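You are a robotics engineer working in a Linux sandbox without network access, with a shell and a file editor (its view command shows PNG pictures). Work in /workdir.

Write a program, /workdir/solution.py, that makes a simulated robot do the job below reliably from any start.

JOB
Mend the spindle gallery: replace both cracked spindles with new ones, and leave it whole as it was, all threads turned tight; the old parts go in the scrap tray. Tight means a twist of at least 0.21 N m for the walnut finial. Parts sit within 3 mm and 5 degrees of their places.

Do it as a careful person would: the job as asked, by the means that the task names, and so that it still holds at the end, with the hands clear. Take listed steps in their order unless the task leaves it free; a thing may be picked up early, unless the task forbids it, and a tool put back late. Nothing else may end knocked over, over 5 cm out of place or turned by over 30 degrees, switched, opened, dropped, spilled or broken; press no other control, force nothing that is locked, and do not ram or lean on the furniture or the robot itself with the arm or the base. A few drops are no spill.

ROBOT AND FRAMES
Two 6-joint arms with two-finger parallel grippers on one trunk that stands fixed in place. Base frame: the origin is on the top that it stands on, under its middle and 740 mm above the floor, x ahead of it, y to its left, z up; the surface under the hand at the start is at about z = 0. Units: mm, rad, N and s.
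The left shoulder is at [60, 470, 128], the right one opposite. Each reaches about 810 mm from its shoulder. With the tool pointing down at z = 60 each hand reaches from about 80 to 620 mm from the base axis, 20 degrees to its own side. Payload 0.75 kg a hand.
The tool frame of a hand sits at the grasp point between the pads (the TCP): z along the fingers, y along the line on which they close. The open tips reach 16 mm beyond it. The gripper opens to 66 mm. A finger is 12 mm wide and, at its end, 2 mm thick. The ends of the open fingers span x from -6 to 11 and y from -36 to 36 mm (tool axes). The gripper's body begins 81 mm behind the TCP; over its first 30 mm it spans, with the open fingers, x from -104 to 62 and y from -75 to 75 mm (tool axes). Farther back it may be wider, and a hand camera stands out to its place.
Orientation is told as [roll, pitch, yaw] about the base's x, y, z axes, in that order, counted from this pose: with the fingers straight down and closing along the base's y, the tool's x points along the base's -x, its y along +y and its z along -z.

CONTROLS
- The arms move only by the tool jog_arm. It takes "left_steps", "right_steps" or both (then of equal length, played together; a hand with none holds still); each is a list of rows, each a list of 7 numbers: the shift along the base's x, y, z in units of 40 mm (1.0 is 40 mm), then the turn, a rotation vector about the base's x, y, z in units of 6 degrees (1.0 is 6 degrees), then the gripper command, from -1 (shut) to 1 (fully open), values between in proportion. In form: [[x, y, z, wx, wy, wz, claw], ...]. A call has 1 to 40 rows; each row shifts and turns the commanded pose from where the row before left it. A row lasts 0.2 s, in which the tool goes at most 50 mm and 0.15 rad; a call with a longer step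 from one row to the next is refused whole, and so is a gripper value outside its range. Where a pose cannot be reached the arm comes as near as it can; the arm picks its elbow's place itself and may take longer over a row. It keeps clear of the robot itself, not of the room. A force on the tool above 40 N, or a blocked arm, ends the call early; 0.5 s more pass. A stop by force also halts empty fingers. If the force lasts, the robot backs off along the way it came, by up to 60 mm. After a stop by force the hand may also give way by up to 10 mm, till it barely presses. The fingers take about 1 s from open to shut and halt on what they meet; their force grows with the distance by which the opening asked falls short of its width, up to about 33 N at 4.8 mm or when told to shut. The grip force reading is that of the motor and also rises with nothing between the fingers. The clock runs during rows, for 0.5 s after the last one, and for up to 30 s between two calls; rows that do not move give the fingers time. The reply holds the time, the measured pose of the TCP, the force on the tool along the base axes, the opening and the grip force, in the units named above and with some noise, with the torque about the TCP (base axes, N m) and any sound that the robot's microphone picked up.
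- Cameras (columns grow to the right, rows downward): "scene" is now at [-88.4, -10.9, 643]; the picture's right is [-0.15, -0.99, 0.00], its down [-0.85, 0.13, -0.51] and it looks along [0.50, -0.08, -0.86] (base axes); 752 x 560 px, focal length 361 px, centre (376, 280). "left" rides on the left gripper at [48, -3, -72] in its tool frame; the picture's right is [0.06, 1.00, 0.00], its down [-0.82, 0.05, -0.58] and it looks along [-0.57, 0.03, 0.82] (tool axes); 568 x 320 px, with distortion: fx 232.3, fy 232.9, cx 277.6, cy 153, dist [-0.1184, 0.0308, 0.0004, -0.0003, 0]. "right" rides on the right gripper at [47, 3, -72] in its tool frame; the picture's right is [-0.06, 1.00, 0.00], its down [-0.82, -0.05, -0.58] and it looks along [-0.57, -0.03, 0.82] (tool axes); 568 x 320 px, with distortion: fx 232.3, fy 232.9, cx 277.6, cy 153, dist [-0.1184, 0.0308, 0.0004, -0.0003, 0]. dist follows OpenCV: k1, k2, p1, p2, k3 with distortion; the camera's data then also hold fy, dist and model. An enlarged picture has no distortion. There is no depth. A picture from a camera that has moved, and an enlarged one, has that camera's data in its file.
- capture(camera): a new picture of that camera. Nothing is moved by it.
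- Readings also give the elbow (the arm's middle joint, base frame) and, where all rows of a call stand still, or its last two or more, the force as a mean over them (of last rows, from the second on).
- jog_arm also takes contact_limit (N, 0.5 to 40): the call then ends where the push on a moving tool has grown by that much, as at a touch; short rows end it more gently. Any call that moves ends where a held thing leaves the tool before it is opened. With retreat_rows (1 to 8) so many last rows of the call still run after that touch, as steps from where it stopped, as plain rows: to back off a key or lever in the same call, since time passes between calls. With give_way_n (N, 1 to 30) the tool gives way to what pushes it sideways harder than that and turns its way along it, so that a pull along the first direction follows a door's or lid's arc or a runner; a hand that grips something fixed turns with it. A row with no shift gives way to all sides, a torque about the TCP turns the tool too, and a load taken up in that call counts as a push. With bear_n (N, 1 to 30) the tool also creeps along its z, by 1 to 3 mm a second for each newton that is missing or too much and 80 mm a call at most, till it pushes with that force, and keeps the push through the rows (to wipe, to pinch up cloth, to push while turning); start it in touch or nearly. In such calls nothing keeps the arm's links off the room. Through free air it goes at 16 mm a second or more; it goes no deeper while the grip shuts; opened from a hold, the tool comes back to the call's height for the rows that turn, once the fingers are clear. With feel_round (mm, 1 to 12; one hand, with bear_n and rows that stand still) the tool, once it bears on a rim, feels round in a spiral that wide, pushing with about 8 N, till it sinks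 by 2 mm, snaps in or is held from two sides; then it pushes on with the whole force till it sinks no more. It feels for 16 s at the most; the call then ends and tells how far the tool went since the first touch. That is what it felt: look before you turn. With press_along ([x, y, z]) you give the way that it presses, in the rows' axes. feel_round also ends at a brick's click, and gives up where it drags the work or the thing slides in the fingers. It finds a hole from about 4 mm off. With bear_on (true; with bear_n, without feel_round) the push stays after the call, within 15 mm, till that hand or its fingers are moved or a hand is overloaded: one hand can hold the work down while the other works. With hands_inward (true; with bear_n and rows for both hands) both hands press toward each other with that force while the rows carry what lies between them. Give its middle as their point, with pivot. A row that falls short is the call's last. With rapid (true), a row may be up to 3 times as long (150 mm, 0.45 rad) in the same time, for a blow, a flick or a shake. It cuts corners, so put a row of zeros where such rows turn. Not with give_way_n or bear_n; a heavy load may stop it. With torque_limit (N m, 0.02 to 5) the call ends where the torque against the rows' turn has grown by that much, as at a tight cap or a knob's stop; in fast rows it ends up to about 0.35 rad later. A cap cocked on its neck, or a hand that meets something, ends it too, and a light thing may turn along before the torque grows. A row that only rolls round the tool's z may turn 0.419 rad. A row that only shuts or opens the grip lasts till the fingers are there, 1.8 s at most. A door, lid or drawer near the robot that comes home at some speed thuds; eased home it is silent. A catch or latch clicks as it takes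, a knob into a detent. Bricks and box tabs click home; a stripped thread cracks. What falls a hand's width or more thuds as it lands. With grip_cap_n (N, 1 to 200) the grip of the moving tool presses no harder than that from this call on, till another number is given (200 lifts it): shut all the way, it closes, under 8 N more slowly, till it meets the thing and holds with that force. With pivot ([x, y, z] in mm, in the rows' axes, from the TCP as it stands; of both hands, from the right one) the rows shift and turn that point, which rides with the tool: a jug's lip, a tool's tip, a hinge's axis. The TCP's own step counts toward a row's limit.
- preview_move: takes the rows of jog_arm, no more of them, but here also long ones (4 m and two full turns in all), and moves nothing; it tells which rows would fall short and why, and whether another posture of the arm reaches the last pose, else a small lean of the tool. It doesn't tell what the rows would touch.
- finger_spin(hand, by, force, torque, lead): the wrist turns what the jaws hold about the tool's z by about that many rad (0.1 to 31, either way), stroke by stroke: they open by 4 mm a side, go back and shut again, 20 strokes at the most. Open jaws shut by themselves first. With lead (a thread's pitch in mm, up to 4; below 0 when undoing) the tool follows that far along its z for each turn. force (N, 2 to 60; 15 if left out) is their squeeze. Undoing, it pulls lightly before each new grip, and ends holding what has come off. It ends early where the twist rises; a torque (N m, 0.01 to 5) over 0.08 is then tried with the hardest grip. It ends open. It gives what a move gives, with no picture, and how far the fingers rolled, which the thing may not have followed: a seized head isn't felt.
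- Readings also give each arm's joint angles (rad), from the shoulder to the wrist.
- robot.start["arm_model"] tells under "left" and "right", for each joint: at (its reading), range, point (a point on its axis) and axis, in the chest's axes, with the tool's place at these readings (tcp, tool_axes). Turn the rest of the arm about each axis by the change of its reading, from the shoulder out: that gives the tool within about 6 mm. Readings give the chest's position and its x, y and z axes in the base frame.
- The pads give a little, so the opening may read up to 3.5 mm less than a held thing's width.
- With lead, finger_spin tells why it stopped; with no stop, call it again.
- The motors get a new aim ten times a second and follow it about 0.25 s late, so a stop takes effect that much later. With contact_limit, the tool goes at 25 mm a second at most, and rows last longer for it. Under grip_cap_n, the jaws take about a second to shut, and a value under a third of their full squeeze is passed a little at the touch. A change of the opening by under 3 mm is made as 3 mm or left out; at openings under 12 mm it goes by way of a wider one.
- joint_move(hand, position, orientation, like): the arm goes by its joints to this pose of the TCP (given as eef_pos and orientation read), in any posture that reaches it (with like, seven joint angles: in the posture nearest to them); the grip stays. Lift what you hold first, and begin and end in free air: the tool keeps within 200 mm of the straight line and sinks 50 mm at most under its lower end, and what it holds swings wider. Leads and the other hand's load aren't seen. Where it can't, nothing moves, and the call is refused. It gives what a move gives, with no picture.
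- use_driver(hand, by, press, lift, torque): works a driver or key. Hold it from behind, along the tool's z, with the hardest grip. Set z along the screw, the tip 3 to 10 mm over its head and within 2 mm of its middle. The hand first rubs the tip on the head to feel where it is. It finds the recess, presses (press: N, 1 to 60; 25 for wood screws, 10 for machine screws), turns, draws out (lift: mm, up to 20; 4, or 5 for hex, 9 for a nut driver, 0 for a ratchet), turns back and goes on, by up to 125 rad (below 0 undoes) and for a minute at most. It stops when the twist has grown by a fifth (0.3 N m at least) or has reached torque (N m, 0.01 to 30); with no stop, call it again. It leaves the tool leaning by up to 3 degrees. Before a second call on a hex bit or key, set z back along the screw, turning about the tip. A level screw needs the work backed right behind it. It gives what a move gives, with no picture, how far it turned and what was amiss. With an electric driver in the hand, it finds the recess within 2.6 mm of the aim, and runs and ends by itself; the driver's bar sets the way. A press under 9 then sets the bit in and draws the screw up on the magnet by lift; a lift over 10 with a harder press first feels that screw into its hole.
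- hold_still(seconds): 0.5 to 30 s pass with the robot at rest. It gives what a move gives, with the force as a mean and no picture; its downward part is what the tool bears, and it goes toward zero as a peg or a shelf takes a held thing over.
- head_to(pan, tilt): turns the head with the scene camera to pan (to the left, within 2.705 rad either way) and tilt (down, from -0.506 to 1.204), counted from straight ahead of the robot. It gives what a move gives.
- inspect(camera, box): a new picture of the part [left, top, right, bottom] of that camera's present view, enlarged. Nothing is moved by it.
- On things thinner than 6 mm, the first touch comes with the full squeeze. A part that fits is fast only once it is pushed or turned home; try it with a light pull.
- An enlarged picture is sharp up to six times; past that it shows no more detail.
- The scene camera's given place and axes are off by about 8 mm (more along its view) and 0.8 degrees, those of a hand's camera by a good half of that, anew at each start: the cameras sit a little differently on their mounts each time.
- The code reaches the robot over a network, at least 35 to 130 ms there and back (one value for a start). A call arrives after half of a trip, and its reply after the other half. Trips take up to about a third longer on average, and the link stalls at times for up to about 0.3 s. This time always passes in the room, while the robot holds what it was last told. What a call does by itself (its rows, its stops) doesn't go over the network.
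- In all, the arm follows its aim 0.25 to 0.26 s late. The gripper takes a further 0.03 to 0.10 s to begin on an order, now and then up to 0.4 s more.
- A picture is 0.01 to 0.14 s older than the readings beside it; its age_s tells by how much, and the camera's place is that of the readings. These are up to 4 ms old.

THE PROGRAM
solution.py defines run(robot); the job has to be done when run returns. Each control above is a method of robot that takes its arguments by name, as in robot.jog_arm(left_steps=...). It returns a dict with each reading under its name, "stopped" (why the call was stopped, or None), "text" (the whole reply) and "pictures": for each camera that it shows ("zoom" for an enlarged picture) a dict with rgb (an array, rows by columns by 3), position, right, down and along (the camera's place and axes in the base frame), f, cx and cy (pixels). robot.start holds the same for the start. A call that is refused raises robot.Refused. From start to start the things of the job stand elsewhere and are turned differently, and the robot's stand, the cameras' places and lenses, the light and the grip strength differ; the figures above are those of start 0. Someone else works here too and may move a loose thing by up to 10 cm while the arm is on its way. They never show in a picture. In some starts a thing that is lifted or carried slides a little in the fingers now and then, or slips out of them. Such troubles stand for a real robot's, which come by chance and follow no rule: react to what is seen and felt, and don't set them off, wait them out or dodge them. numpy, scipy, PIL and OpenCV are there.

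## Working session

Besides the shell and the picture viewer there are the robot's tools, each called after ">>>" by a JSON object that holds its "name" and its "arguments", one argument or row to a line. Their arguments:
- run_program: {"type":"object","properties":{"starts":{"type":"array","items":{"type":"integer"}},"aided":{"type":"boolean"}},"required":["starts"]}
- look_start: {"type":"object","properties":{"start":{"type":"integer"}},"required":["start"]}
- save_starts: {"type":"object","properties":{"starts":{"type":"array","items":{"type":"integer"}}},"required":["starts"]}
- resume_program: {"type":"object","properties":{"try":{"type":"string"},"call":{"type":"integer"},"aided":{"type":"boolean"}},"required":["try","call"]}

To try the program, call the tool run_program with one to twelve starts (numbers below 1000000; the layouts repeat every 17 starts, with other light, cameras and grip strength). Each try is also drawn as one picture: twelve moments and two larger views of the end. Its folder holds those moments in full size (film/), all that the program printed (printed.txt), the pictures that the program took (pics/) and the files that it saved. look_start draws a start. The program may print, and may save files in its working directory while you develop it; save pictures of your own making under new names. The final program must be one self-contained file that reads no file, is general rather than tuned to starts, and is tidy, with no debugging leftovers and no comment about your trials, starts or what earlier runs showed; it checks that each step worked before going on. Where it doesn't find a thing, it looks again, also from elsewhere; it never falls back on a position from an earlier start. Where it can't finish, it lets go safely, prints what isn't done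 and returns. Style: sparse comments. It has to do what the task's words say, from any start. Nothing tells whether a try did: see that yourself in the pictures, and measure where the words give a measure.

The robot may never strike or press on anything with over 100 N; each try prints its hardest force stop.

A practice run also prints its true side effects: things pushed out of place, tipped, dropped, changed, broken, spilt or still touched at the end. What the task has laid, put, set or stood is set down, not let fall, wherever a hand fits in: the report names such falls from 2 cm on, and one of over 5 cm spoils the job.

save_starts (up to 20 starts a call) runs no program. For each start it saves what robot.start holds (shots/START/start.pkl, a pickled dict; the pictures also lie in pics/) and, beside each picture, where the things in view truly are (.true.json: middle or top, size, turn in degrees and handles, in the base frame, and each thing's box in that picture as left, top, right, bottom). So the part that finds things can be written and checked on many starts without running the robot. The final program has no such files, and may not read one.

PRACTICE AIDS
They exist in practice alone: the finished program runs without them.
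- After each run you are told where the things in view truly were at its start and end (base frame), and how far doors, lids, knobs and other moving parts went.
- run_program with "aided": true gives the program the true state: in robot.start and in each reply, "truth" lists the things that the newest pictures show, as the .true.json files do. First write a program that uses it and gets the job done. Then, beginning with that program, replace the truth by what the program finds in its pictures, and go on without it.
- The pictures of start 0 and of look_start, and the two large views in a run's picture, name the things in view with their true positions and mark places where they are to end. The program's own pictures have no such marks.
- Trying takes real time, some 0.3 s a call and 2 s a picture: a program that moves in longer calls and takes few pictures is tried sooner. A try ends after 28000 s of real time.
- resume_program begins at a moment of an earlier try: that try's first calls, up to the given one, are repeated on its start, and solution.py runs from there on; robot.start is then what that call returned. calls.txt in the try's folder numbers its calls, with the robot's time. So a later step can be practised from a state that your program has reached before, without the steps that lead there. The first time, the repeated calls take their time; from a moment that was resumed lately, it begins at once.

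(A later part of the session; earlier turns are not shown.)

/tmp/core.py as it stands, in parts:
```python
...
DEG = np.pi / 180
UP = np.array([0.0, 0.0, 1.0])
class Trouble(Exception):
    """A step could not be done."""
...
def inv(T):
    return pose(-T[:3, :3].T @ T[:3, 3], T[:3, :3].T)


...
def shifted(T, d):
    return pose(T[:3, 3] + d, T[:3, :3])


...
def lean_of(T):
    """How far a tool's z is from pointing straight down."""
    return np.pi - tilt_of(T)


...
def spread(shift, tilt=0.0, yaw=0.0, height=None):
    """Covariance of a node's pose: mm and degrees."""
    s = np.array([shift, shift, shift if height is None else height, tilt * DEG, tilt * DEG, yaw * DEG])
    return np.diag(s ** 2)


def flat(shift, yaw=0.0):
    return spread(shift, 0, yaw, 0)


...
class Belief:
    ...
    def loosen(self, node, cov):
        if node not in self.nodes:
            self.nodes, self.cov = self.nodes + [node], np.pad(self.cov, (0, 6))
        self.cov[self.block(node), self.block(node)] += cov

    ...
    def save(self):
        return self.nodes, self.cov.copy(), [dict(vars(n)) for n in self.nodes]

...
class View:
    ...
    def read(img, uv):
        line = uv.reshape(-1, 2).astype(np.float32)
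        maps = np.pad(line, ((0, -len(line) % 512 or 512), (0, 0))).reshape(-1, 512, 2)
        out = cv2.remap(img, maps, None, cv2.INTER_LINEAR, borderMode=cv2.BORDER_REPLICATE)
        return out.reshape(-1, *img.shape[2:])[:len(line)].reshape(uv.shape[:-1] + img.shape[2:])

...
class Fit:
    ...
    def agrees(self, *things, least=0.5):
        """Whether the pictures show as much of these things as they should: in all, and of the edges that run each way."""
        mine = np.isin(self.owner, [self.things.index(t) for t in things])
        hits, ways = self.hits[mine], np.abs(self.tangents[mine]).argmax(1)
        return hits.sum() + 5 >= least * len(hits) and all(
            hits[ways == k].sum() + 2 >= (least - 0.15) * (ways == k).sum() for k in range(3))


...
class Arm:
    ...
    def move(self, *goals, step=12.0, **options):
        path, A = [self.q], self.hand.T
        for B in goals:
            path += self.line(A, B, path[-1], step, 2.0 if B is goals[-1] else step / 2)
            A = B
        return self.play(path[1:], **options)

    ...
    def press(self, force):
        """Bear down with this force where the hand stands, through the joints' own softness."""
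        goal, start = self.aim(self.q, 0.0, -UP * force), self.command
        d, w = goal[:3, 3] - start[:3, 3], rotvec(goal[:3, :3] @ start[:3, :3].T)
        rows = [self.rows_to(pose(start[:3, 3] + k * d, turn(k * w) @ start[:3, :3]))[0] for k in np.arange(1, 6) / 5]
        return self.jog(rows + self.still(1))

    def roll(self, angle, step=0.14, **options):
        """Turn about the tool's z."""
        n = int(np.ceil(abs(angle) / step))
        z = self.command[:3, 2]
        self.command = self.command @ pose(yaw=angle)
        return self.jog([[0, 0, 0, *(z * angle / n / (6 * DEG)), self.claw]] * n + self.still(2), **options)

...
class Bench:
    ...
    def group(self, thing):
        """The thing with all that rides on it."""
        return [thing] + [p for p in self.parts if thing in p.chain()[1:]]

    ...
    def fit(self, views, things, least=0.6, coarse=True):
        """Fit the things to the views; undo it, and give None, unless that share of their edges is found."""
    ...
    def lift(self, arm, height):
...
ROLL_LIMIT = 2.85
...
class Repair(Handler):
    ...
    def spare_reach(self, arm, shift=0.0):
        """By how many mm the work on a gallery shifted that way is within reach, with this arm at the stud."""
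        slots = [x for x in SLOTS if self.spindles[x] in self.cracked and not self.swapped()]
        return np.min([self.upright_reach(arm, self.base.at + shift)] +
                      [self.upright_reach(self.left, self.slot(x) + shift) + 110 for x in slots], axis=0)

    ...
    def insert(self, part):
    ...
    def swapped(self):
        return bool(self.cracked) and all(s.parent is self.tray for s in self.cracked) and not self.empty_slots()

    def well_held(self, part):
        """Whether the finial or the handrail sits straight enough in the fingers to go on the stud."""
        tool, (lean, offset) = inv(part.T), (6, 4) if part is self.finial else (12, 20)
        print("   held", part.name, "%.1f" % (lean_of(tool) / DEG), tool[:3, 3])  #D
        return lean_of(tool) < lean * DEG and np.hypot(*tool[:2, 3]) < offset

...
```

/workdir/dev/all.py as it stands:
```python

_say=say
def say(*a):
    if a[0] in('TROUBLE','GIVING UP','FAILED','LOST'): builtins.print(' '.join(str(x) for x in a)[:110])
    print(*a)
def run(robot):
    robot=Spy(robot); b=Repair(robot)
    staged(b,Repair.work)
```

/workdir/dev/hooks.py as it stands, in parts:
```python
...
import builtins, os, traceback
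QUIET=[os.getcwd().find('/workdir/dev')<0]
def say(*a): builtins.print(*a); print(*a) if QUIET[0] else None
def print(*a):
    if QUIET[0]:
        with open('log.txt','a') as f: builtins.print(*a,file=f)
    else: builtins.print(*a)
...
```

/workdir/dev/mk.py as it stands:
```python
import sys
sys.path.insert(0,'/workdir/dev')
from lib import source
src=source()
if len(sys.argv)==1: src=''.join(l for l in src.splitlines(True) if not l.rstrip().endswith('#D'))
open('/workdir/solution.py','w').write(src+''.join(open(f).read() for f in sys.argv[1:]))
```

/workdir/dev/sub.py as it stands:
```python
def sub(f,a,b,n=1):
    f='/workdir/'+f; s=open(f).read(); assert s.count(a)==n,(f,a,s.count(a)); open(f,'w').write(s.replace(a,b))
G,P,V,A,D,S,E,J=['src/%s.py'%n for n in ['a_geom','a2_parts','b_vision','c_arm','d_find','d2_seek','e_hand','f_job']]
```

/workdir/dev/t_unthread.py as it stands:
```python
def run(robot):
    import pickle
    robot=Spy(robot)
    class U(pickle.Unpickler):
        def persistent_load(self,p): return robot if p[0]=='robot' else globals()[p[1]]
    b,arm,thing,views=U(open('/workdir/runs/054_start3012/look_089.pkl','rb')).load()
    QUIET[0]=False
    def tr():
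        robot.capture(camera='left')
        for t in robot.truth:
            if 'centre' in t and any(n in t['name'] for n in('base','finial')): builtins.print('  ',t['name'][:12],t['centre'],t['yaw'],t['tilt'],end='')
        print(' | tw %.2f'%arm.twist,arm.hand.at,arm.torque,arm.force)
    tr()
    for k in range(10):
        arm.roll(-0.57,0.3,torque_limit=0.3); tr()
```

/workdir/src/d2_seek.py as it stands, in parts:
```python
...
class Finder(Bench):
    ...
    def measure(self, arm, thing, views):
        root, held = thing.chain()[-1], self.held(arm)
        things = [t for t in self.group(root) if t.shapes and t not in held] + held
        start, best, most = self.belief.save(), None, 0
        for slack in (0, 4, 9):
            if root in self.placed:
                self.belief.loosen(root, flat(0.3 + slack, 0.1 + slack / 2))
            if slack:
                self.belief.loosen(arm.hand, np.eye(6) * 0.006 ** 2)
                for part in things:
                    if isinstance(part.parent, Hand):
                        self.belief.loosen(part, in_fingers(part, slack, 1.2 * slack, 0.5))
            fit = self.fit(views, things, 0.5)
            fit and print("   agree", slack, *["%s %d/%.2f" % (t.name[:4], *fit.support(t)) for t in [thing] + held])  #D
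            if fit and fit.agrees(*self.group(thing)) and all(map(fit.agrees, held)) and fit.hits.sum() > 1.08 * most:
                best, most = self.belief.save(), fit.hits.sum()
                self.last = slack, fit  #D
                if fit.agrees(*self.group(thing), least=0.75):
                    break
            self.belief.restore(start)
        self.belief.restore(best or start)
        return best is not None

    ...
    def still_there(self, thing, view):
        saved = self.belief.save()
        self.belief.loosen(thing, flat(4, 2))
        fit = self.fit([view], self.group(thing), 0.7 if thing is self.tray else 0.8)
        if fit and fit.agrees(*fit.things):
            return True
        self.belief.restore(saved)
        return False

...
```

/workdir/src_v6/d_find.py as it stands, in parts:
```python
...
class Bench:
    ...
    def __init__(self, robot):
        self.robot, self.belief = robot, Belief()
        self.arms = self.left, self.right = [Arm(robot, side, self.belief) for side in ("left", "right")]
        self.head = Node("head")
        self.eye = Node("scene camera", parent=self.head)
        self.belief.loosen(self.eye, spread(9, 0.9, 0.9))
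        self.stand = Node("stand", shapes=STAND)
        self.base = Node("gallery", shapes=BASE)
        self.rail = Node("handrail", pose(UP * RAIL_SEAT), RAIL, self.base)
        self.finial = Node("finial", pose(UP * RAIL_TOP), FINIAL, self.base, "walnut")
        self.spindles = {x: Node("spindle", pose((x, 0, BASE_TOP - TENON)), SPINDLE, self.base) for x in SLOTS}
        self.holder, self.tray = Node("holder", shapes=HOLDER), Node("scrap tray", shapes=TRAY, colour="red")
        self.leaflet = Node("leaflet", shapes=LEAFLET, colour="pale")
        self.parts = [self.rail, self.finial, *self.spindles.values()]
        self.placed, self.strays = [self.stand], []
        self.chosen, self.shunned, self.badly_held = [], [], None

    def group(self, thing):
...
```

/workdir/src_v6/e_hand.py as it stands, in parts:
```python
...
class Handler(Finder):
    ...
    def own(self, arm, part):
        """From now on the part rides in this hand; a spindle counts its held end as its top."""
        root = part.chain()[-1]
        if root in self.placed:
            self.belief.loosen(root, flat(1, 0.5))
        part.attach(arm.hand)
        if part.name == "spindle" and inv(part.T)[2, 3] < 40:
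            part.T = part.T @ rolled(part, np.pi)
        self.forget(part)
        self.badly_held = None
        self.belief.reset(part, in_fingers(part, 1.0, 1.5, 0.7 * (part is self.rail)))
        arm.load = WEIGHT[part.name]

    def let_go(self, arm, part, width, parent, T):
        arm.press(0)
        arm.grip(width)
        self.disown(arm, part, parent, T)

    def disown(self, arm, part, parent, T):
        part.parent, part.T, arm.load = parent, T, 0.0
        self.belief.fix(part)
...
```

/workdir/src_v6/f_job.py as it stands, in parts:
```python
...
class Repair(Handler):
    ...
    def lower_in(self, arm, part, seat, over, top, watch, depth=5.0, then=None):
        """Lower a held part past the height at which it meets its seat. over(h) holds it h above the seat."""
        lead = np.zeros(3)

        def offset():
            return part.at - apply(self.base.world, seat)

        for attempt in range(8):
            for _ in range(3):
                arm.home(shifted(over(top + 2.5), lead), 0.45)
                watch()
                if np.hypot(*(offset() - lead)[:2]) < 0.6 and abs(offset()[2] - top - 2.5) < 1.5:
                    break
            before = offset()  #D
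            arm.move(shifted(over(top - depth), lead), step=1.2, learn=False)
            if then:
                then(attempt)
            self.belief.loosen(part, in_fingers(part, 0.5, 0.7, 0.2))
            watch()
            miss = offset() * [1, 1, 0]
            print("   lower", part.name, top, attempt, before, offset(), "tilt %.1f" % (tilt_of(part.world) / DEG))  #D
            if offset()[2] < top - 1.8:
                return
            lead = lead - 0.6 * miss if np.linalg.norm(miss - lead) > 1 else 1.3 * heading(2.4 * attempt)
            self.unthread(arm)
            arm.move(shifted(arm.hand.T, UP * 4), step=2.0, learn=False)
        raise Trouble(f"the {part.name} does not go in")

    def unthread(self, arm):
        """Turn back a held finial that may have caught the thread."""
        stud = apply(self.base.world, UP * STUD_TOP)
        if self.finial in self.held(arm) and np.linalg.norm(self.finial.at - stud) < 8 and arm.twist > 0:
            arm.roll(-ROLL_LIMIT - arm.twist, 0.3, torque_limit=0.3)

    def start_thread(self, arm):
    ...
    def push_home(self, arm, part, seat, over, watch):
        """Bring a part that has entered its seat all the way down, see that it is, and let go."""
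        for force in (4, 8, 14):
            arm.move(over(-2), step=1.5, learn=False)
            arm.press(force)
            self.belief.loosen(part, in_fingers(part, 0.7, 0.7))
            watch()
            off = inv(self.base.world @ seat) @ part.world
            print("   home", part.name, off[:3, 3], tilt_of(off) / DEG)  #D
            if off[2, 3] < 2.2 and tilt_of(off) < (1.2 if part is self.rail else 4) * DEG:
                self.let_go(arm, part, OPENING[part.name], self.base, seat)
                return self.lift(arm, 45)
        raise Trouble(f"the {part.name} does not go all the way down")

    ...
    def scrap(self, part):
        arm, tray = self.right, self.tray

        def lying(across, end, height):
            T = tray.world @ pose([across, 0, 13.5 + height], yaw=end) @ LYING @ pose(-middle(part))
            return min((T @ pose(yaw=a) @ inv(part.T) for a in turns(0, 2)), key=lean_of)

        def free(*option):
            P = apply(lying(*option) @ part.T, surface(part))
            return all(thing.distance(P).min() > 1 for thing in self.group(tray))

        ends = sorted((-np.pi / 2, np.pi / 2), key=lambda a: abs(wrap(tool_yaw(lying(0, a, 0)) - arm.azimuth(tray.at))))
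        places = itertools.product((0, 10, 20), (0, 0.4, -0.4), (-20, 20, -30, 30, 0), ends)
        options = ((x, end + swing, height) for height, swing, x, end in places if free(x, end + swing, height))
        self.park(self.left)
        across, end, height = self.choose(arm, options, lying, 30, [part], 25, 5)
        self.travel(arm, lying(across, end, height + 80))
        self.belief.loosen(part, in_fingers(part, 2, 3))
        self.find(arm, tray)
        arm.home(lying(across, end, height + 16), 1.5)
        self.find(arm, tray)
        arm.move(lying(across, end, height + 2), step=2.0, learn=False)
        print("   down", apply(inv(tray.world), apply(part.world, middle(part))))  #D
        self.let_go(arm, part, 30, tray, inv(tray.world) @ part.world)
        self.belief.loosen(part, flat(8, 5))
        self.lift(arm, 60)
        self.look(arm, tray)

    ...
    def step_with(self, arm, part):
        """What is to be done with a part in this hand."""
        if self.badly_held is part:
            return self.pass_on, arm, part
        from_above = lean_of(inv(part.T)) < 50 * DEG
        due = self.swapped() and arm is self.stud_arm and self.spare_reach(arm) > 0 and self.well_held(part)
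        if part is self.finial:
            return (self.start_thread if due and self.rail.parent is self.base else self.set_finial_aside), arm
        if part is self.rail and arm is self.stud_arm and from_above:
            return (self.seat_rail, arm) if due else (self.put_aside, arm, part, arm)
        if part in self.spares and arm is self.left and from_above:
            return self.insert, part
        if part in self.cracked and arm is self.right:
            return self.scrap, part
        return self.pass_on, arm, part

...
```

```bash
cd /workdir && python3 - <<'E'
s=open('dev/t_unthread.py').read()
s=s[:s.index("    for k in range(10)")]+'''    print(arm.roll(-ROLL_LIMIT-arm.twist,0.12,torque_limit=0.15)); tr()
    for k in range(3):
        arm.move(shifted(arm.hand.T, UP * 4), step=2.0, learn=False); tr()
'''
open('dev/t_unthread.py','w').write(s)
E
python3 dev/mk.py dev/hooks.py dev/t_unthread.py
```

```text
(no output)
```

>>> {"name": "resume_program", "arguments": {
  "try": "054_start3012",
  "call": 343,
  "aided": true
}}

```text
start 3012: the program ran to its end; ended at 783 s after 9 calls; force stops 0; side effects: gallery finial is still touched; picture: runs/057_start3012/film.png
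truly, at the start (base frame, mm): oak rail base middle [284.0, 63.0, 77.0], turned -62.0 degrees; oak spindle middle [226.0, 174.0, 78.0], turned -62.0 degrees; oak spindle middle [134.0, 346.0, 70.0], turned -82.0 degrees; oak spindle middle [265.0, 100.0, 78.0], turned -62.0 degrees; oak spindle middle [140.0, 296.0, 70.0], turned -82.0 degrees; oak spindle middle [323.0, -12.0, 78.0], turned -62.0 degrees; oak spindle middle [343.0, -49.0, 78.0], turned -62.0 degrees; oak handrail middle [284.0, 63.0, 135.0], turned -62.0 degrees; walnut finial middle [284.0, 63.0, 161.0], turned -62.0 degrees; cracked spindle middle [245.0, 137.0, 78.0], turned -62.0 degrees; cracked spindle middle [304.0, 26.0, 78.0], turned -62.0 degrees; scrap tray top [228.0, -263.0, 4.0], turned -112.0 degrees; spindle holder middle [206.0, 330.0, 11.0], turned -82.0 degrees; scrap tray middle [228.0, -263.0, 15.0], turned -112.0 degrees; leaflet middle [525.0, -5.0, 133.0], turned -88.0 degrees; walnut brace middle [271.0, 625.0, 18.0], turned -90.0 degrees
truly, at the end (base frame, mm): oak rail base middle [282.0, 67.0, 77.0], turned -49.0 degrees; oak spindle middle [199.0, 162.0, 78.0], turned -49.0 degrees; oak spindle middle [309.0, 36.0, 78.0], turned 46.0 degrees; oak spindle middle [254.0, 99.0, 78.0], turned -49.0 degrees; oak spindle middle [227.0, 131.0, 78.0], turned -65.0 degrees; oak spindle middle [337.0, 4.0, 78.0], turned -49.0 degrees; oak spindle middle [364.0, -28.0, 78.0], turned -49.0 degrees; oak handrail middle [282.0, 67.0, 135.0], turned -49.0 degrees; walnut finial middle [282.0, 67.0, 175.0], turned -68.0 degrees; cracked spindle middle [236.0, -244.0, 13.0], turned -112.0 degrees; cracked spindle middle [221.0, -282.0, 13.0], turned -112.0 degrees; scrap tray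 top [228.0, -263.0, 4.0], turned -112.0 degrees; leaflet middle [525.0, -5.0, 133.0], turned -88.0 degrees; spindle holder middle [206.0, 330.0, 11.0], turned -82.0 degrees; scrap tray middle [228.0, -263.0, 15.0], turned -112.0 degrees
   oak rail bas [282.0, 67.0, 77.0] -62.0 0   walnut finia [279.0, 66.0, 171.0] 146.0 2 | tw 2.85 [280.26  63.57 175.72] [0.23 0.22 0.02] [-1.83  2.37  4.41]
 #2 jog_arm {'torque_limit': 0.15} [284.8  65.  169.6] F[-2.1  5.6 -4.9] M[-0.32 -0.05  0.01] w31.3 g33 t777 | stopped in row 24 (left hand): the torque grew by the amount asked; the commanded pose is now the measured one | []
stopped in row 24 (left hand): the torque grew by the amount asked; the commanded pose is now the measured one
   oak rail bas [282.0, 67.0, 77.0] -49.0 0   walnut finia [282.0, 67.0, 168.0] -67.0 0 | tw 0.28 [282.87  64.51 173.29] [-0.32 -0.05  0.01] [-2.1  5.6 -4.9]
   oak rail bas [282.0, 67.0, 77.0] -49.0 0   walnut finia [282.0, 67.0, 172.0] -67.0 0 | tw 0.28 [283.36  64.03 177.2 ] [0.28 0.11 0.02] [ 2.8 -5.3  2.9]
   oak rail bas [282.0, 67.0, 77.0] -49.0 0   walnut finia [282.0, 67.0, 173.0] -67.0 0 | tw 0.29 [283.14  64.24 178.18] [-0.04 -0.06 -0.01] [-1.2  2.2 -1.2]
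   oak rail bas [282.0, 67.0, 77.0] -49.0 0   walnut finia [282.0, 67.0, 175.0] -68.0 0 | tw 0.30 [283.12  64.25 180.27] [0.23 0.09 0.01] [ 0.8 -1.2  0.5]
```

```bash
cd /workdir && cat > /tmp/e.py <<'E'
import sys; sys.path.insert(0,'/workdir/dev')
from sub import *
sub(J,'''            arm.roll(-ROLL_LIMIT - arm.twist, 0.3, torque_limit=0.3)
''','''            arm.press(0)
            if arm.roll(-ROLL_LIMIT - arm.twist, 0.08, torque_limit=0.14):  # at the thread's start it takes the gallery along
                self.belief.loosen(self.base, flat(1, 8))
                self.lift(arm, 8)
                arm.roll(-ROLL_LIMIT - arm.twist, 0.2, torque_limit=0.14)
''')
sub(S,'''        start, best, most = self.belief.save(), None, 0
''','''        wanted = [thing] if thing is self.tray else self.group(thing)
        start, best, most = self.belief.save(), None, 0
''')
sub(S,"fit.agrees(*self.group(thing)) and all(map","fit.agrees(*wanted) and all(map")
sub(S,"if fit.agrees(*self.group(thing), least=0.75):","if fit.agrees(*wanted, least=0.75):")
sub(S,"        if fit and fit.agrees(*fit.things):","        if fit and fit.agrees(thing):")
sub(J,"self.belief.loosen(part, flat(8, 5))","self.belief.loosen(part, spread(8, 0, 5, 1.5))")
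sub(J,'''        raise Trouble(f"the {part.name} does not go in")''','''        self.misfit = part
        raise Trouble(f"the {part.name} does not go in")''')
sub(J,'''        raise Trouble(f"the {part.name} does not go all the way down")''','''        self.misfit = part
        raise Trouble(f"the {part.name} does not go all the way down")''')
sub(J,'''        from_above = lean_of(inv(part.T)) < 50 * DEG
        due = self.swapped() and arm is self.stud_arm and self.spare_reach(arm) > 0 and self.well_held(part)
''','''        from_above, fits = lean_of(inv(part.T)) < 50 * DEG, part is not self.misfit
        due = fits and self.swapped() and arm is self.stud_arm and self.spare_reach(arm) > 0 and self.well_held(part)
''')
sub(J,"if part in self.spares and arm is self.left and from_above:","if part in self.spares and arm is self.left and from_above and fits:")
sub(E,"        self.badly_held = None\n","        self.badly_held = self.misfit = None\n")
sub(D,"        self.chosen, self.shunned, self.badly_held = [], [], None\n","        self.chosen, self.shunned = [], []\n        self.badly_held = self.misfit = None\n")
E
python3 /tmp/e.py; echo "Bench.misfit=None" >> dev/hooks.py; python3 dev/mk.py dev/hooks.py dev/all.py; grep -n "self.look(" src/*.py
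```

```text
src/d2_seek.py:54:        if not self.look(arm, thing, zoom, more):
src/e_hand.py:133:        self.look(taker, part)
src/e_hand.py:135:        self.look(taker, part)
src/f_job.py:100:            self.look(arm, self.base)
src/f_job.py:254:        seen = self.look(arm, base)
src/f_job.py:482:        self.look(arm, tray)
```

>>> {"name": "run_program", "arguments": {
  "starts": [3005,3012,3017,3018,3019,3020,3021,3022,3023,3024,3025,3026]
}}

```text
start 3005: the program ran to its end; ended at 906 s after 423 calls; force stops 0; side effects: none; picture: runs/058_start3005/film.png
truly, at the start (base frame, mm): oak rail base middle [236.0, 65.0, 77.0], turned -162.0 degrees; oak spindle middle [356.0, 103.0, 78.0], turned -162.0 degrees; oak spindle middle [319.0, 358.0, 70.0], turned -107.0 degrees; oak spindle middle [276.0, 77.0, 78.0], turned -162.0 degrees; oak spindle middle [305.0, 310.0, 70.0], turned -107.0 degrees; oak spindle middle [116.0, 26.0, 78.0], turned -162.0 degrees; oak handrail middle [236.0, 65.0, 135.0], turned -162.0 degrees; walnut finial middle [236.0, 65.0, 161.0], turned -162.0 degrees; cracked spindle middle [316.0, 90.0, 78.0], turned -162.0 degrees; scrap tray top [268.0, -332.0, 4.0], turned -72.0 degrees; spindle holder middle [378.0, 314.0, 11.0], turned -107.0 degrees; scrap tray middle [268.0, -332.0, 15.0], turned -72.0 degrees; walnut brace middle [295.0, 575.0, 18.0], turned -90.0 degrees; walnut brace middle [333.0, 575.0, 18.0], turned -90.0 degrees; walnut brace middle [257.0, 575.0, 18.0], turned -90.0 degrees; walnut brace middle [371.0, 575.0, 18.0], turned -90.0 degrees
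truly, at the end (base frame, mm): oak rail base middle [227.0, 75.0, 77.0], turned -163.0 degrees; oak spindle middle [348.0, 111.0, 78.0], turned -164.0 degrees; oak spindle middle [187.0, 63.0, 78.0], turned -98.0 degrees; oak spindle middle [267.0, 87.0, 78.0], turned -164.0 degrees; oak spindle middle [308.0, 99.0, 78.0], turned -105.0 degrees; oak spindle middle [147.0, 51.0, 78.0], turned -163.0 degrees; oak spindle middle [106.0, 39.0, 78.0], turned -163.0 degrees; oak handrail middle [227.0, 75.0, 135.0], turned -164.0 degrees; walnut finial middle [227.0, 75.0, 161.0], turned 39.0 degrees; cracked spindle middle [264.0, -319.0, 13.0], turned 109.0 degrees; cracked spindle middle [274.0, -351.0, 13.0], turned 109.0 degrees; scrap tray top [268.0, -332.0, 4.0], turned -72.0 degrees; scrap tray middle [268.0, -332.0, 15.0], turned -72.0 degrees; walnut brace middle [333.0, 575.0, 18.0], turned -90.0 degrees; walnut brace middle [295.0, 575.0, 18.0], turned -90.0 degrees; spindle holder middle [378.0, 315.0, 11.0], turned -107.0 degrees

start 3012: the program ran to its end; ended at 940 s after 436 calls; force stops 0; side effects: none; picture: runs/058_start3012/film.png
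truly, at the start (base frame, mm): oak rail base middle [284.0, 63.0, 77.0], turned -62.0 degrees; oak spindle middle [226.0, 174.0, 78.0], turned -62.0 degrees; oak spindle middle [134.0, 346.0, 70.0], turned -82.0 degrees; oak spindle middle [265.0, 100.0, 78.0], turned -62.0 degrees; oak spindle middle [140.0, 296.0, 70.0], turned -82.0 degrees; oak spindle middle [323.0, -12.0, 78.0], turned -62.0 degrees; oak spindle middle [343.0, -49.0, 78.0], turned -62.0 degrees; oak handrail middle [284.0, 63.0, 135.0], turned -62.0 degrees; walnut finial middle [284.0, 63.0, 161.0], turned -62.0 degrees; cracked spindle middle [245.0, 137.0, 78.0], turned -62.0 degrees; cracked spindle middle [304.0, 26.0, 78.0], turned -62.0 degrees; scrap tray top [228.0, -263.0, 4.0], turned -112.0 degrees; spindle holder middle [206.0, 330.0, 11.0], turned -82.0 degrees; scrap tray middle [228.0, -263.0, 15.0], turned -112.0 degrees; leaflet middle [525.0, -5.0, 133.0], turned -88.0 degrees; walnut brace middle [271.0, 625.0, 18.0], turned -90.0 degrees
truly, at the end (base frame, mm): oak rail base middle [279.0, 67.0, 77.0], turned -64.0 degrees; oak spindle middle [223.0, 180.0, 78.0], turned -64.0 degrees; oak spindle middle [297.0, 29.0, 78.0], turned 33.0 degrees; oak spindle middle [260.0, 105.0, 78.0], turned -64.0 degrees; oak spindle middle [242.0, 143.0, 78.0], turned -79.0 degrees; oak spindle middle [316.0, -8.0, 78.0], turned -64.0 degrees; oak spindle middle [334.0, -46.0, 78.0], turned -64.0 degrees; oak handrail middle [279.0, 67.0, 135.0], turned -64.0 degrees; walnut finial middle [279.0, 67.0, 161.0], turned -142.0 degrees; cracked spindle middle [236.0, -243.0, 13.0], turned -112.0 degrees; cracked spindle middle [218.0, -287.0, 13.0], turned -112.0 degrees; scrap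 tray top [228.0, -263.0, 4.0], turned -112.0 degrees; spindle holder middle [206.0, 330.0, 11.0], turned -82.0 degrees; walnut brace middle [271.0, 625.0, 18.0], turned -90.0 degrees; scrap tray middle [228.0, -263.0, 15.0], turned -112.0 degrees; walnut brace middle [233.0, 625.0, 18.0], turned -90.0 degrees

start 3017: the program ran to its end; ended at 1023 s after 490 calls; force stops 0; side effects: none; picture: runs/058_start3017/film.png
truly, at the start (base frame, mm): oak rail base middle [305.0, 18.0, 77.0], turned -107.0 degrees; oak spindle middle [343.0, 138.0, 78.0], turned -107.0 degrees; oak spindle middle [337.0, 361.0, 70.0], turned -122.0 degrees; oak spindle middle [318.0, 58.0, 78.0], turned -107.0 degrees; oak spindle middle [311.0, 318.0, 70.0], turned -122.0 degrees; oak spindle middle [280.0, -62.0, 78.0], turned -107.0 degrees; oak spindle middle [268.0, -102.0, 78.0], turned -107.0 degrees; oak handrail middle [305.0, 18.0, 135.0], turned -107.0 degrees; walnut finial middle [305.0, 18.0, 161.0], turned -107.0 degrees; cracked spindle middle [330.0, 98.0, 78.0], turned -107.0 degrees; cracked spindle middle [293.0, -22.0, 78.0], turned -107.0 degrees; scrap tray top [317.0, -309.0, 4.0], turned -116.0 degrees; spindle holder middle [382.0, 303.0, 11.0], turned -122.0 degrees; scrap tray middle [317.0, -309.0, 15.0], turned -116.0 degrees; leaflet middle [626.0, -54.0, 133.0], turned -89.0 degrees
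truly, at the end (base frame, mm): oak rail base middle [291.0, 40.0, 77.0], turned -112.0 degrees; oak spindle middle [338.0, 157.0, 78.0], turned -112.0 degrees; oak spindle middle [275.0, 1.0, 78.0], turned -177.0 degrees; oak spindle middle [307.0, 79.0, 78.0], turned -112.0 degrees; oak spindle middle [323.0, 118.0, 78.0], turned -161.0 degrees; oak spindle middle [260.0, -38.0, 78.0], turned -112.0 degrees; oak spindle middle [244.0, -77.0, 78.0], turned -112.0 degrees; oak handrail middle [291.0, 40.0, 135.0], turned -112.0 degrees; walnut finial middle [291.0, 40.0, 161.0], turned -4.0 degrees; cracked spindle middle [325.0, -297.0, 13.0], turned 65.0 degrees; cracked spindle middle [310.0, -327.0, 13.0], turned 64.0 degrees; scrap tray top [317.0, -309.0, 4.0], turned -116.0 degrees; walnut brace middle [333.0, 575.0, 18.0], turned -90.0 degrees; walnut brace middle [295.0, 575.0, 18.0], turned -90.0 degrees; scrap tray middle [317.0, -309.0, 15.0], turned -116.0 degrees; walnut brace middle [371.0, 575.0, 18.0], turned -90.0 degrees

start 3018: the program ran to its end; ended at 1084 s after 523 calls; force stops 0; side effects: none; picture: runs/058_start3018/film.png
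truly, at the start (base frame, mm): oak rail base middle [322.0, -38.0, 77.0], turned -50.0 degrees; oak spindle middle [241.0, 59.0, 78.0], turned -50.0 degrees; oak spindle middle [242.0, 259.0, 70.0], turned -107.0 degrees; oak spindle middle [295.0, -5.0, 78.0], turned -50.0 degrees; oak spindle middle [227.0, 212.0, 70.0], turned -107.0 degrees; oak spindle middle [376.0, -102.0, 78.0], turned -50.0 degrees; oak spindle middle [402.0, -135.0, 78.0], turned -50.0 degrees; oak handrail middle [322.0, -38.0, 135.0], turned -50.0 degrees; walnut finial middle [322.0, -38.0, 161.0], turned -50.0 degrees; cracked spindle middle [268.0, 27.0, 78.0], turned -50.0 degrees; cracked spindle middle [349.0, -70.0, 78.0], turned -50.0 degrees; scrap tray top [218.0, -316.0, 4.0], turned -123.0 degrees; spindle holder middle [300.0, 215.0, 11.0], turned -107.0 degrees; scrap tray middle [218.0, -316.0, 15.0], turned -123.0 degrees; leaflet middle [612.0, -28.0, 133.0], turned -95.0 degrees
truly, at the end (base frame, mm): oak rail base middle [317.0, -47.0, 77.0], turned -49.0 degrees; oak spindle middle [234.0, 47.0, 78.0], turned -49.0 degrees; oak spindle middle [345.0, -79.0, 78.0], turned -93.0 degrees; oak spindle middle [290.0, -16.0, 78.0], turned -49.0 degrees; oak spindle middle [262.0, 16.0, 78.0], turned -105.0 degrees; oak spindle middle [373.0, -110.0, 78.0], turned -49.0 degrees; oak spindle middle [400.0, -142.0, 78.0], turned -49.0 degrees; oak handrail middle [317.0, -47.0, 135.0], turned -49.0 degrees; walnut finial middle [317.0, -47.0, 161.0], turned -139.0 degrees; cracked spindle middle [227.0, -305.0, 13.0], turned -123.0 degrees; cracked spindle middle [206.0, -338.0, 13.0], turned -123.0 degrees; scrap tray top [218.0, -316.0, 4.0], turned -123.0 degrees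; walnut brace middle [333.0, 475.0, 18.0], turned -90.0 degrees; walnut brace middle [371.0, 475.0, 18.0], turned -90.0 degrees; walnut brace middle [295.0, 475.0, 18.0], turned -90.0 degrees; walnut brace middle [257.0, 475.0, 18.0], turned -90.0 degrees

start 3019: the program ran to its end; ended at 932 s after 436 calls; force stops 0; side effects: none; picture: runs/058_start3019/film.png
truly, at the start (base frame, mm): oak rail base middle [278.0, -21.0, 77.0], turned -111.0 degrees; oak spindle middle [322.0, 97.0, 78.0], turned -111.0 degrees; oak spindle middle [130.0, 240.0, 70.0], turned -76.0 degrees; oak spindle middle [293.0, 18.0, 78.0], turned -111.0 degrees; oak spindle middle [142.0, 191.0, 70.0], turned -76.0 degrees; oak spindle middle [249.0, -100.0, 78.0], turned -111.0 degrees; oak spindle middle [234.0, -139.0, 78.0], turned -111.0 degrees; oak handrail middle [278.0, -21.0, 135.0], turned -111.0 degrees; walnut finial middle [278.0, -21.0, 161.0], turned -111.0 degrees; cracked spindle middle [308.0, 57.0, 78.0], turned -111.0 degrees; cracked spindle middle [264.0, -61.0, 78.0], turned -111.0 degrees; scrap tray top [194.0, -283.0, 4.0], turned -106.0 degrees; spindle holder middle [203.0, 233.0, 11.0], turned -76.0 degrees; leaflet middle [502.0, 106.0, 133.0], turned -93.0 degrees; scrap tray middle [194.0, -283.0, 15.0], turned -106.0 degrees
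truly, at the end (base frame, mm): oak rail base middle [271.0, -27.0, 77.0], turned -111.0 degrees; oak spindle middle [317.0, 90.0, 78.0], turned -112.0 degrees; oak spindle middle [302.0, 51.0, 78.0], turned -76.0 degrees; oak spindle middle [287.0, 12.0, 78.0], turned -112.0 degrees; oak spindle middle [256.0, -67.0, 78.0], turned -93.0 degrees; oak spindle middle [241.0, -106.0, 78.0], turned -112.0 degrees; oak spindle middle [225.0, -145.0, 78.0], turned -111.0 degrees; oak handrail middle [271.0, -28.0, 135.0], turned -111.0 degrees; walnut finial middle [271.0, -27.0, 161.0], turned 179.0 degrees; cracked spindle middle [200.0, -264.0, 13.0], turned 75.0 degrees; cracked spindle middle [186.0, -308.0, 13.0], turned -106.0 degrees; scrap tray top [194.0, -283.0, 4.0], turned -106.0 degrees; walnut brace middle [295.0, 575.0, 18.0], turned -90.0 degrees; walnut brace middle [333.0, 575.0, 18.0], turned -90.0 degrees; walnut brace middle [257.0, 575.0, 18.0], turned -90.0 degrees; walnut brace middle [371.0, 575.0, 18.0], turned -90.0 degrees

start 3020: the program ran to its end; ended at 905 s after 413 calls; force stops 0; side effects: none; picture: runs/058_start3020/film.png
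truly, at the start (base frame, mm): oak rail base middle [193.0, -35.0, 77.0], turned -110.0 degrees; oak spindle middle [237.0, 83.0, 78.0], turned -110.0 degrees; oak spindle middle [215.0, 290.0, 70.0], turned -54.0 degrees; oak spindle middle [208.0, 4.0, 78.0], turned -110.0 degrees; oak spindle middle [244.0, 249.0, 70.0], turned -54.0 degrees; oak spindle middle [164.0, -114.0, 78.0], turned -110.0 degrees; oak spindle middle [149.0, -153.0, 78.0], turned -110.0 degrees; oak handrail middle [193.0, -35.0, 135.0], turned -110.0 degrees; walnut finial middle [193.0, -35.0, 161.0], turned -110.0 degrees; cracked spindle middle [222.0, 44.0, 78.0], turned -110.0 degrees; cracked spindle middle [178.0, -74.0, 78.0], turned -110.0 degrees; scrap tray top [283.0, -315.0, 4.0], turned -57.0 degrees; leaflet middle [550.0, 91.0, 133.0], turned -99.0 degrees; scrap tray middle [283.0, -315.0, 15.0], turned -57.0 degrees; spindle holder middle [285.0, 310.0, 11.0], turned -54.0 degrees
truly, at the end (base frame, mm): oak rail base middle [186.0, -52.0, 77.0], turned -112.0 degrees; oak spindle middle [232.0, 65.0, 78.0], turned -112.0 degrees; oak spindle middle [170.0, -91.0, 78.0], turned -125.0 degrees; oak spindle middle [201.0, -13.0, 78.0], turned -112.0 degrees; oak spindle middle [217.0, 26.0, 78.0], turned -76.0 degrees; oak spindle middle [154.0, -130.0, 78.0], turned -111.0 degrees; oak spindle middle [139.0, -169.0, 78.0], turned -111.0 degrees; oak handrail middle [185.0, -52.0, 135.0], turned -112.0 degrees; walnut finial middle [186.0, -52.0, 161.0], turned -118.0 degrees; cracked spindle middle [299.0, -335.0, 13.0], turned 123.0 degrees; cracked spindle middle [270.0, -294.0, 13.0], turned -57.0 degrees; scrap tray top [283.0, -315.0, 4.0], turned -57.0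 degrees; spindle holder middle [285.0, 310.0, 11.0], turned -54.0 degrees; walnut brace middle [321.0, 575.0, 18.0], turned -90.0 degrees; scrap tray middle [283.0, -315.0, 15.0], turned -57.0 degrees; walnut brace middle [283.0, 575.0, 18.0], turned -90.0 degrees

start 3021: the program ran to its end; ended at 942 s after 456 calls; force stops 0; side effects: none; picture: runs/058_start3021/film.png
truly, at the start (base frame, mm): oak rail base middle [352.0, 71.0, 77.0], turned -135.0 degrees; oak spindle middle [441.0, 160.0, 78.0], turned -135.0 degrees; oak spindle middle [186.0, 379.0, 70.0], turned -123.0 degrees; oak spindle middle [381.0, 101.0, 78.0], turned -135.0 degrees; oak spindle middle [159.0, 337.0, 70.0], turned -123.0 degrees; oak spindle middle [292.0, 12.0, 78.0], turned -135.0 degrees; oak spindle middle [263.0, -18.0, 78.0], turned -135.0 degrees; oak handrail middle [352.0, 71.0, 135.0], turned -135.0 degrees; walnut finial middle [352.0, 71.0, 161.0], turned -135.0 degrees; cracked spindle middle [411.0, 130.0, 78.0], turned -135.0 degrees; cracked spindle middle [322.0, 41.0, 78.0], turned -135.0 degrees; scrap tray top [155.0, -196.0, 4.0], turned -59.0 degrees; spindle holder middle [230.0, 320.0, 11.0], turned -123.0 degrees; walnut brace middle [295.0, 575.0, 18.0], turned -90.0 degrees; walnut brace middle [333.0, 575.0, 18.0], turned -90.0 degrees; walnut brace middle [257.0, 575.0, 18.0], turned -90.0 degrees
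truly, at the end (base frame, mm): oak rail base middle [333.0, 88.0, 77.0], turned -136.0 degrees; oak spindle middle [424.0, 176.0, 78.0], turned -138.0 degrees; oak spindle middle [303.0, 59.0, 78.0], turned -132.0 degrees; oak spindle middle [364.0, 117.0, 78.0], turned -137.0 degrees; oak spindle middle [394.0, 146.0, 78.0], turned -164.0 degrees; oak spindle middle [273.0, 30.0, 78.0], turned -136.0 degrees; oak spindle middle [243.0, 1.0, 78.0], turned -135.0 degrees; oak handrail middle [334.0, 88.0, 135.0], turned -136.0 degrees; walnut finial middle [333.0, 88.0, 161.0], turned -63.0 degrees; cracked spindle middle [175.0, -232.0, 13.0], turned -59.0 degrees; cracked spindle middle [165.0, -216.0, 13.0], turned 121.0 degrees; scrap tray top [155.0, -196.0, 4.0], turned -59.0 degrees; walnut brace middle [333.0, 575.0, 18.0], turned -90.0 degrees; walnut brace middle [295.0, 575.0, 18.0], turned -90.0 degrees; walnut brace middle [371.0, 575.0, 18.0], turned -90.0 degrees; walnut brace middle [257.0, 575.0, 18.0], turned -90.0 degrees

start 3022: the program ran to its end; ended at 877 s after 411 calls; force stops 0; side effects: none; picture: runs/058_start3022/film.png
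truly, at the start (base frame, mm): oak rail base middle [236.0, 65.0, 77.0], turned -162.0 degrees; oak spindle middle [356.0, 103.0, 78.0], turned -162.0 degrees; oak spindle middle [319.0, 358.0, 70.0], turned -107.0 degrees; oak spindle middle [305.0, 310.0, 70.0], turned -107.0 degrees; oak spindle middle [116.0, 26.0, 78.0], turned -162.0 degrees; oak handrail middle [236.0, 65.0, 135.0], turned -162.0 degrees; walnut finial middle [236.0, 65.0, 161.0], turned -162.0 degrees; cracked spindle middle [316.0, 90.0, 78.0], turned -162.0 degrees; scrap tray top [268.0, -332.0, 4.0], turned -72.0 degrees; spindle holder middle [378.0, 314.0, 11.0], turned -107.0 degrees; scrap tray middle [268.0, -332.0, 15.0], turned -72.0 degrees; walnut brace middle [333.0, 575.0, 18.0], turned -90.0 degrees; walnut brace middle [371.0, 575.0, 18.0], turned -90.0 degrees; walnut brace middle [295.0, 575.0, 18.0], turned -90.0 degrees; walnut brace middle [257.0, 575.0, 18.0], turned -90.0 degrees; walnut brace middle [219.0, 575.0, 18.0], turned -90.0 degrees
truly, at the end (base frame, mm): oak rail base middle [228.0, 59.0, 77.0], turned -164.0 degrees; oak spindle middle [349.0, 92.0, 78.0], turned -166.0 degrees; oak spindle middle [188.0, 48.0, 78.0], turned 154.0 degrees; oak spindle middle [268.0, 70.0, 78.0], turned -164.0 degrees; oak spindle middle [309.0, 81.0, 78.0], turned -104.0 degrees; oak spindle middle [147.0, 36.0, 78.0], turned -164.0 degrees; oak spindle middle [107.0, 25.0, 78.0], turned -165.0 degrees; oak handrail middle [228.0, 59.0, 135.0], turned -165.0 degrees; walnut finial middle [228.0, 59.0, 161.0], turned 124.0 degrees; cracked spindle middle [262.0, -314.0, 13.0], turned 108.0 degrees; cracked spindle middle [276.0, -357.0, 13.0], turned 108.0 degrees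; scrap tray top [268.0, -332.0, 4.0], turned -72.0 degrees; scrap tray middle [268.0, -332.0, 15.0], turned -72.0 degrees; walnut brace middle [333.0, 575.0, 18.0], turned -90.0 degrees; walnut brace middle [295.0, 575.0, 18.0], turned -90.0 degrees; spindle holder middle [378.0, 314.0, 11.0], turned -107.0 degrees

start 3023: the program ran to its end; ended at 946 s after 437 calls; force stops 0; side effects: none; picture: runs/058_start3023/film.png
truly, at the start (base frame, mm): oak rail base middle [185.0, 26.0, 77.0], turned -61.0 degrees; oak spindle middle [124.0, 136.0, 78.0], turned -61.0 degrees; oak spindle middle [230.0, 367.0, 70.0], turned -119.0 degrees; oak spindle middle [165.0, 63.0, 78.0], turned -61.0 degrees; oak spindle middle [205.0, 324.0, 70.0], turned -119.0 degrees; oak spindle middle [226.0, -47.0, 78.0], turned -61.0 degrees; oak spindle middle [247.0, -84.0, 78.0], turned -61.0 degrees; oak handrail middle [185.0, 26.0, 135.0], turned -61.0 degrees; walnut finial middle [185.0, 26.0, 161.0], turned -61.0 degrees; cracked spindle middle [145.0, 100.0, 78.0], turned -61.0 degrees; cracked spindle middle [206.0, -10.0, 78.0], turned -61.0 degrees; scrap tray top [303.0, -334.0, 4.0], turned -98.0 degrees; spindle holder middle [278.0, 312.0, 11.0], turned -119.0 degrees; leaflet middle [560.0, -13.0, 133.0], turned -79.0 degrees; scrap tray middle [303.0, -334.0, 15.0], turned -98.0 degrees
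truly, at the end (base frame, mm): oak rail base middle [183.0, 34.0, 77.0], turned -60.0 degrees; oak spindle middle [121.0, 143.0, 78.0], turned -61.0 degrees; oak spindle middle [142.0, 107.0, 78.0], turned 175.0 degrees; oak spindle middle [162.0, 70.0, 78.0], turned -60.0 degrees; oak spindle middle [204.0, -2.0, 78.0], turned -123.0 degrees; oak spindle middle [225.0, -39.0, 78.0], turned -60.0 degrees; oak spindle middle [245.0, -76.0, 78.0], turned -61.0 degrees; oak handrail middle [183.0, 34.0, 135.0], turned -60.0 degrees; walnut finial middle [183.0, 34.0, 161.0], turned 26.0 degrees; cracked spindle middle [306.0, -313.0, 13.0], turned -98.0 degrees; cracked spindle middle [296.0, -361.0, 13.0], turned -98.0 degrees; scrap tray top [303.0, -334.0, 4.0], turned -98.0 degrees; scrap tray middle [303.0, -334.0, 15.0], turned -98.0 degrees; walnut brace middle [333.0, 575.0, 18.0], turned -90.0 degrees; spindle holder middle [278.0, 312.0, 11.0], turned -119.0 degrees; walnut brace middle [295.0, 575.0, 18.0], turned -90.0 degrees

start 3024: the program ran to its end; ended at 1105 s after 544 calls; force stops 0; side effects: none; picture: runs/058_start3024/film.png
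truly, at the start (base frame, mm): oak rail base middle [418.0, 9.0, 77.0], turned -71.0 degrees; oak spindle middle [377.0, 128.0, 78.0], turned -71.0 degrees; oak spindle middle [186.0, 267.0, 70.0], turned -62.0 degrees; oak spindle middle [404.0, 49.0, 78.0], turned -71.0 degrees; oak spindle middle [209.0, 222.0, 70.0], turned -62.0 degrees; oak spindle middle [445.0, -70.0, 78.0], turned -71.0 degrees; oak spindle middle [459.0, -110.0, 78.0], turned -71.0 degrees; oak handrail middle [418.0, 9.0, 135.0], turned -71.0 degrees; walnut finial middle [418.0, 9.0, 161.0], turned -71.0 degrees; cracked spindle middle [391.0, 89.0, 78.0], turned -71.0 degrees; cracked spindle middle [431.0, -30.0, 78.0], turned -71.0 degrees; scrap tray top [348.0, -312.0, 4.0], turned -76.0 degrees; spindle holder middle [259.0, 276.0, 11.0], turned -62.0 degrees; scrap tray middle [348.0, -312.0, 15.0], turned -76.0 degrees; leaflet middle [632.0, 58.0, 133.0], turned -89.0 degrees
truly, at the end (base frame, mm): oak rail base middle [407.0, 25.0, 77.0], turned -72.0 degrees; oak spindle middle [369.0, 145.0, 78.0], turned -72.0 degrees; oak spindle middle [419.0, -15.0, 78.0], turned 55.0 degrees; oak spindle middle [394.0, 65.0, 78.0], turned -72.0 degrees; oak spindle middle [381.0, 105.0, 78.0], turned -65.0 degrees; oak spindle middle [432.0, -55.0, 78.0], turned -72.0 degrees; oak spindle middle [445.0, -95.0, 78.0], turned -72.0 degrees; oak handrail middle [407.0, 25.0, 135.0], turned -72.0 degrees; walnut finial middle [407.0, 25.0, 161.0], turned 77.0 degrees; cracked spindle middle [342.0, -292.0, 13.0], turned 104.0 degrees; cracked spindle middle [353.0, -327.0, 13.0], turned 104.0 degrees; scrap tray top [348.0, -312.0, 4.0], turned -76.0 degrees; walnut brace middle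 [333.0, 575.0, 18.0], turned -90.0 degrees; walnut brace middle [295.0, 575.0, 18.0], turned -90.0 degrees; scrap tray middle [348.0, -312.0, 15.0], turned -76.0 degrees; walnut brace middle [371.0, 575.0, 18.0], turned -90.0 degrees

start 3025: the program ran to its end; ended at 949 s after 454 calls; force stops 0; side effects: none; picture: runs/058_start3025/film.png
truly, at the start (base frame, mm): oak rail base middle [198.0, 6.0, 77.0], turned -62.0 degrees; oak spindle middle [138.0, 117.0, 78.0], turned -62.0 degrees; oak spindle middle [248.0, 274.0, 70.0], turned -98.0 degrees; oak spindle middle [178.0, 43.0, 78.0], turned -62.0 degrees; oak spindle middle [241.0, 225.0, 70.0], turned -98.0 degrees; oak spindle middle [237.0, -68.0, 78.0], turned -62.0 degrees; oak spindle middle [257.0, -105.0, 78.0], turned -62.0 degrees; oak handrail middle [198.0, 6.0, 135.0], turned -62.0 degrees; walnut finial middle [198.0, 6.0, 161.0], turned -62.0 degrees; cracked spindle middle [158.0, 80.0, 78.0], turned -62.0 degrees; cracked spindle middle [218.0, -31.0, 78.0], turned -62.0 degrees; scrap tray top [221.0, -312.0, 4.0], turned -113.0 degrees; spindle holder middle [313.0, 240.0, 11.0], turned -98.0 degrees; scrap tray middle [221.0, -312.0, 15.0], turned -113.0 degrees; leaflet middle [579.0, -8.0, 133.0], turned -88.0 degrees
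truly, at the end (base frame, mm): oak rail base middle [196.0, 18.0, 77.0], turned -63.0 degrees; oak spindle middle [139.0, 131.0, 78.0], turned -63.0 degrees; oak spindle middle [215.0, -19.0, 78.0], turned -110.0 degrees; oak spindle middle [177.0, 56.0, 78.0], turned -63.0 degrees; oak spindle middle [158.0, 93.0, 78.0], turned 98.0 degrees; oak spindle middle [234.0, -56.0, 78.0], turned -63.0 degrees; oak spindle middle [253.0, -94.0, 78.0], turned -63.0 degrees; oak handrail middle [196.0, 18.0, 135.0], turned -63.0 degrees; walnut finial middle [196.0, 18.0, 161.0], turned 23.0 degrees; cracked spindle middle [213.0, -329.0, 13.0], turned -113.0 degrees; cracked spindle middle [228.0, -294.0, 13.0], turned -113.0 degrees; scrap tray top [221.0, -312.0, 4.0], turned -113.0 degrees; walnut brace middle [333.0, 575.0, 18.0], turned -90.0 degrees; walnut brace middle [295.0, 575.0, 18.0], turned -90.0 degrees; walnut brace middle [371.0, 575.0, 18.0], turned -90.0 degrees; walnut brace middle [257.0, 575.0, 18.0], turned -90.0 degrees

start 3026: the program ran to its end; ended at 1014 s after 483 calls; force stops 0; side effects: none; picture: runs/058_start3026/film.png
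truly, at the start (base frame, mm): oak rail base middle [258.0, -34.0, 77.0], turned -51.0 degrees; oak spindle middle [178.0, 64.0, 78.0], turned -51.0 degrees; oak spindle middle [205.0, 232.0, 70.0], turned -90.0 degrees; oak spindle middle [231.0, -1.0, 78.0], turned -51.0 degrees; oak spindle middle [205.0, 182.0, 70.0], turned -90.0 degrees; oak spindle middle [311.0, -99.0, 78.0], turned -51.0 degrees; oak spindle middle [337.0, -131.0, 78.0], turned -51.0 degrees; oak handrail middle [258.0, -34.0, 135.0], turned -51.0 degrees; walnut finial middle [258.0, -34.0, 161.0], turned -51.0 degrees; cracked spindle middle [205.0, 31.0, 78.0], turned -51.0 degrees; cracked spindle middle [284.0, -66.0, 78.0], turned -51.0 degrees; scrap tray top [319.0, -339.0, 4.0], turned -102.0 degrees; spindle holder middle [274.0, 207.0, 11.0], turned -90.0 degrees; scrap tray middle [319.0, -339.0, 15.0], turned -102.0 degrees; leaflet middle [571.0, 58.0, 133.0], turned -106.0 degrees
truly, at the end (base frame, mm): oak rail base middle [259.0, -38.0, 77.0], turned -47.0 degrees; oak spindle middle [173.0, 54.0, 78.0], turned -47.0 degrees; oak spindle middle [288.0, -68.0, 78.0], turned -78.0 degrees; oak spindle middle [230.0, -7.0, 78.0], turned -47.0 degrees; oak spindle middle [202.0, 24.0, 78.0], turned -92.0 degrees; oak spindle middle [316.0, -99.0, 78.0], turned -47.0 degrees; oak spindle middle [345.0, -130.0, 78.0], turned -47.0 degrees; oak handrail middle [259.0, -38.0, 135.0], turned -47.0 degrees; walnut finial middle [259.0, -38.0, 161.0], turned -14.0 degrees; cracked spindle middle [326.0, -314.0, 13.0], turned -101.0 degrees; cracked spindle middle [314.0, -358.0, 13.0], turned -101.0 degrees; scrap tray top [319.0, -339.0, 4.0], turned -102.0 degrees; scrap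 tray middle [319.0, -339.0, 15.0], turned -102.0 degrees; walnut brace middle [333.0, 575.0, 18.0], turned -90.0 degrees; walnut brace middle [295.0, 575.0, 18.0], turned -90.0 degrees; walnut brace middle [371.0, 575.0, 18.0], turned -90.0 degrees
```

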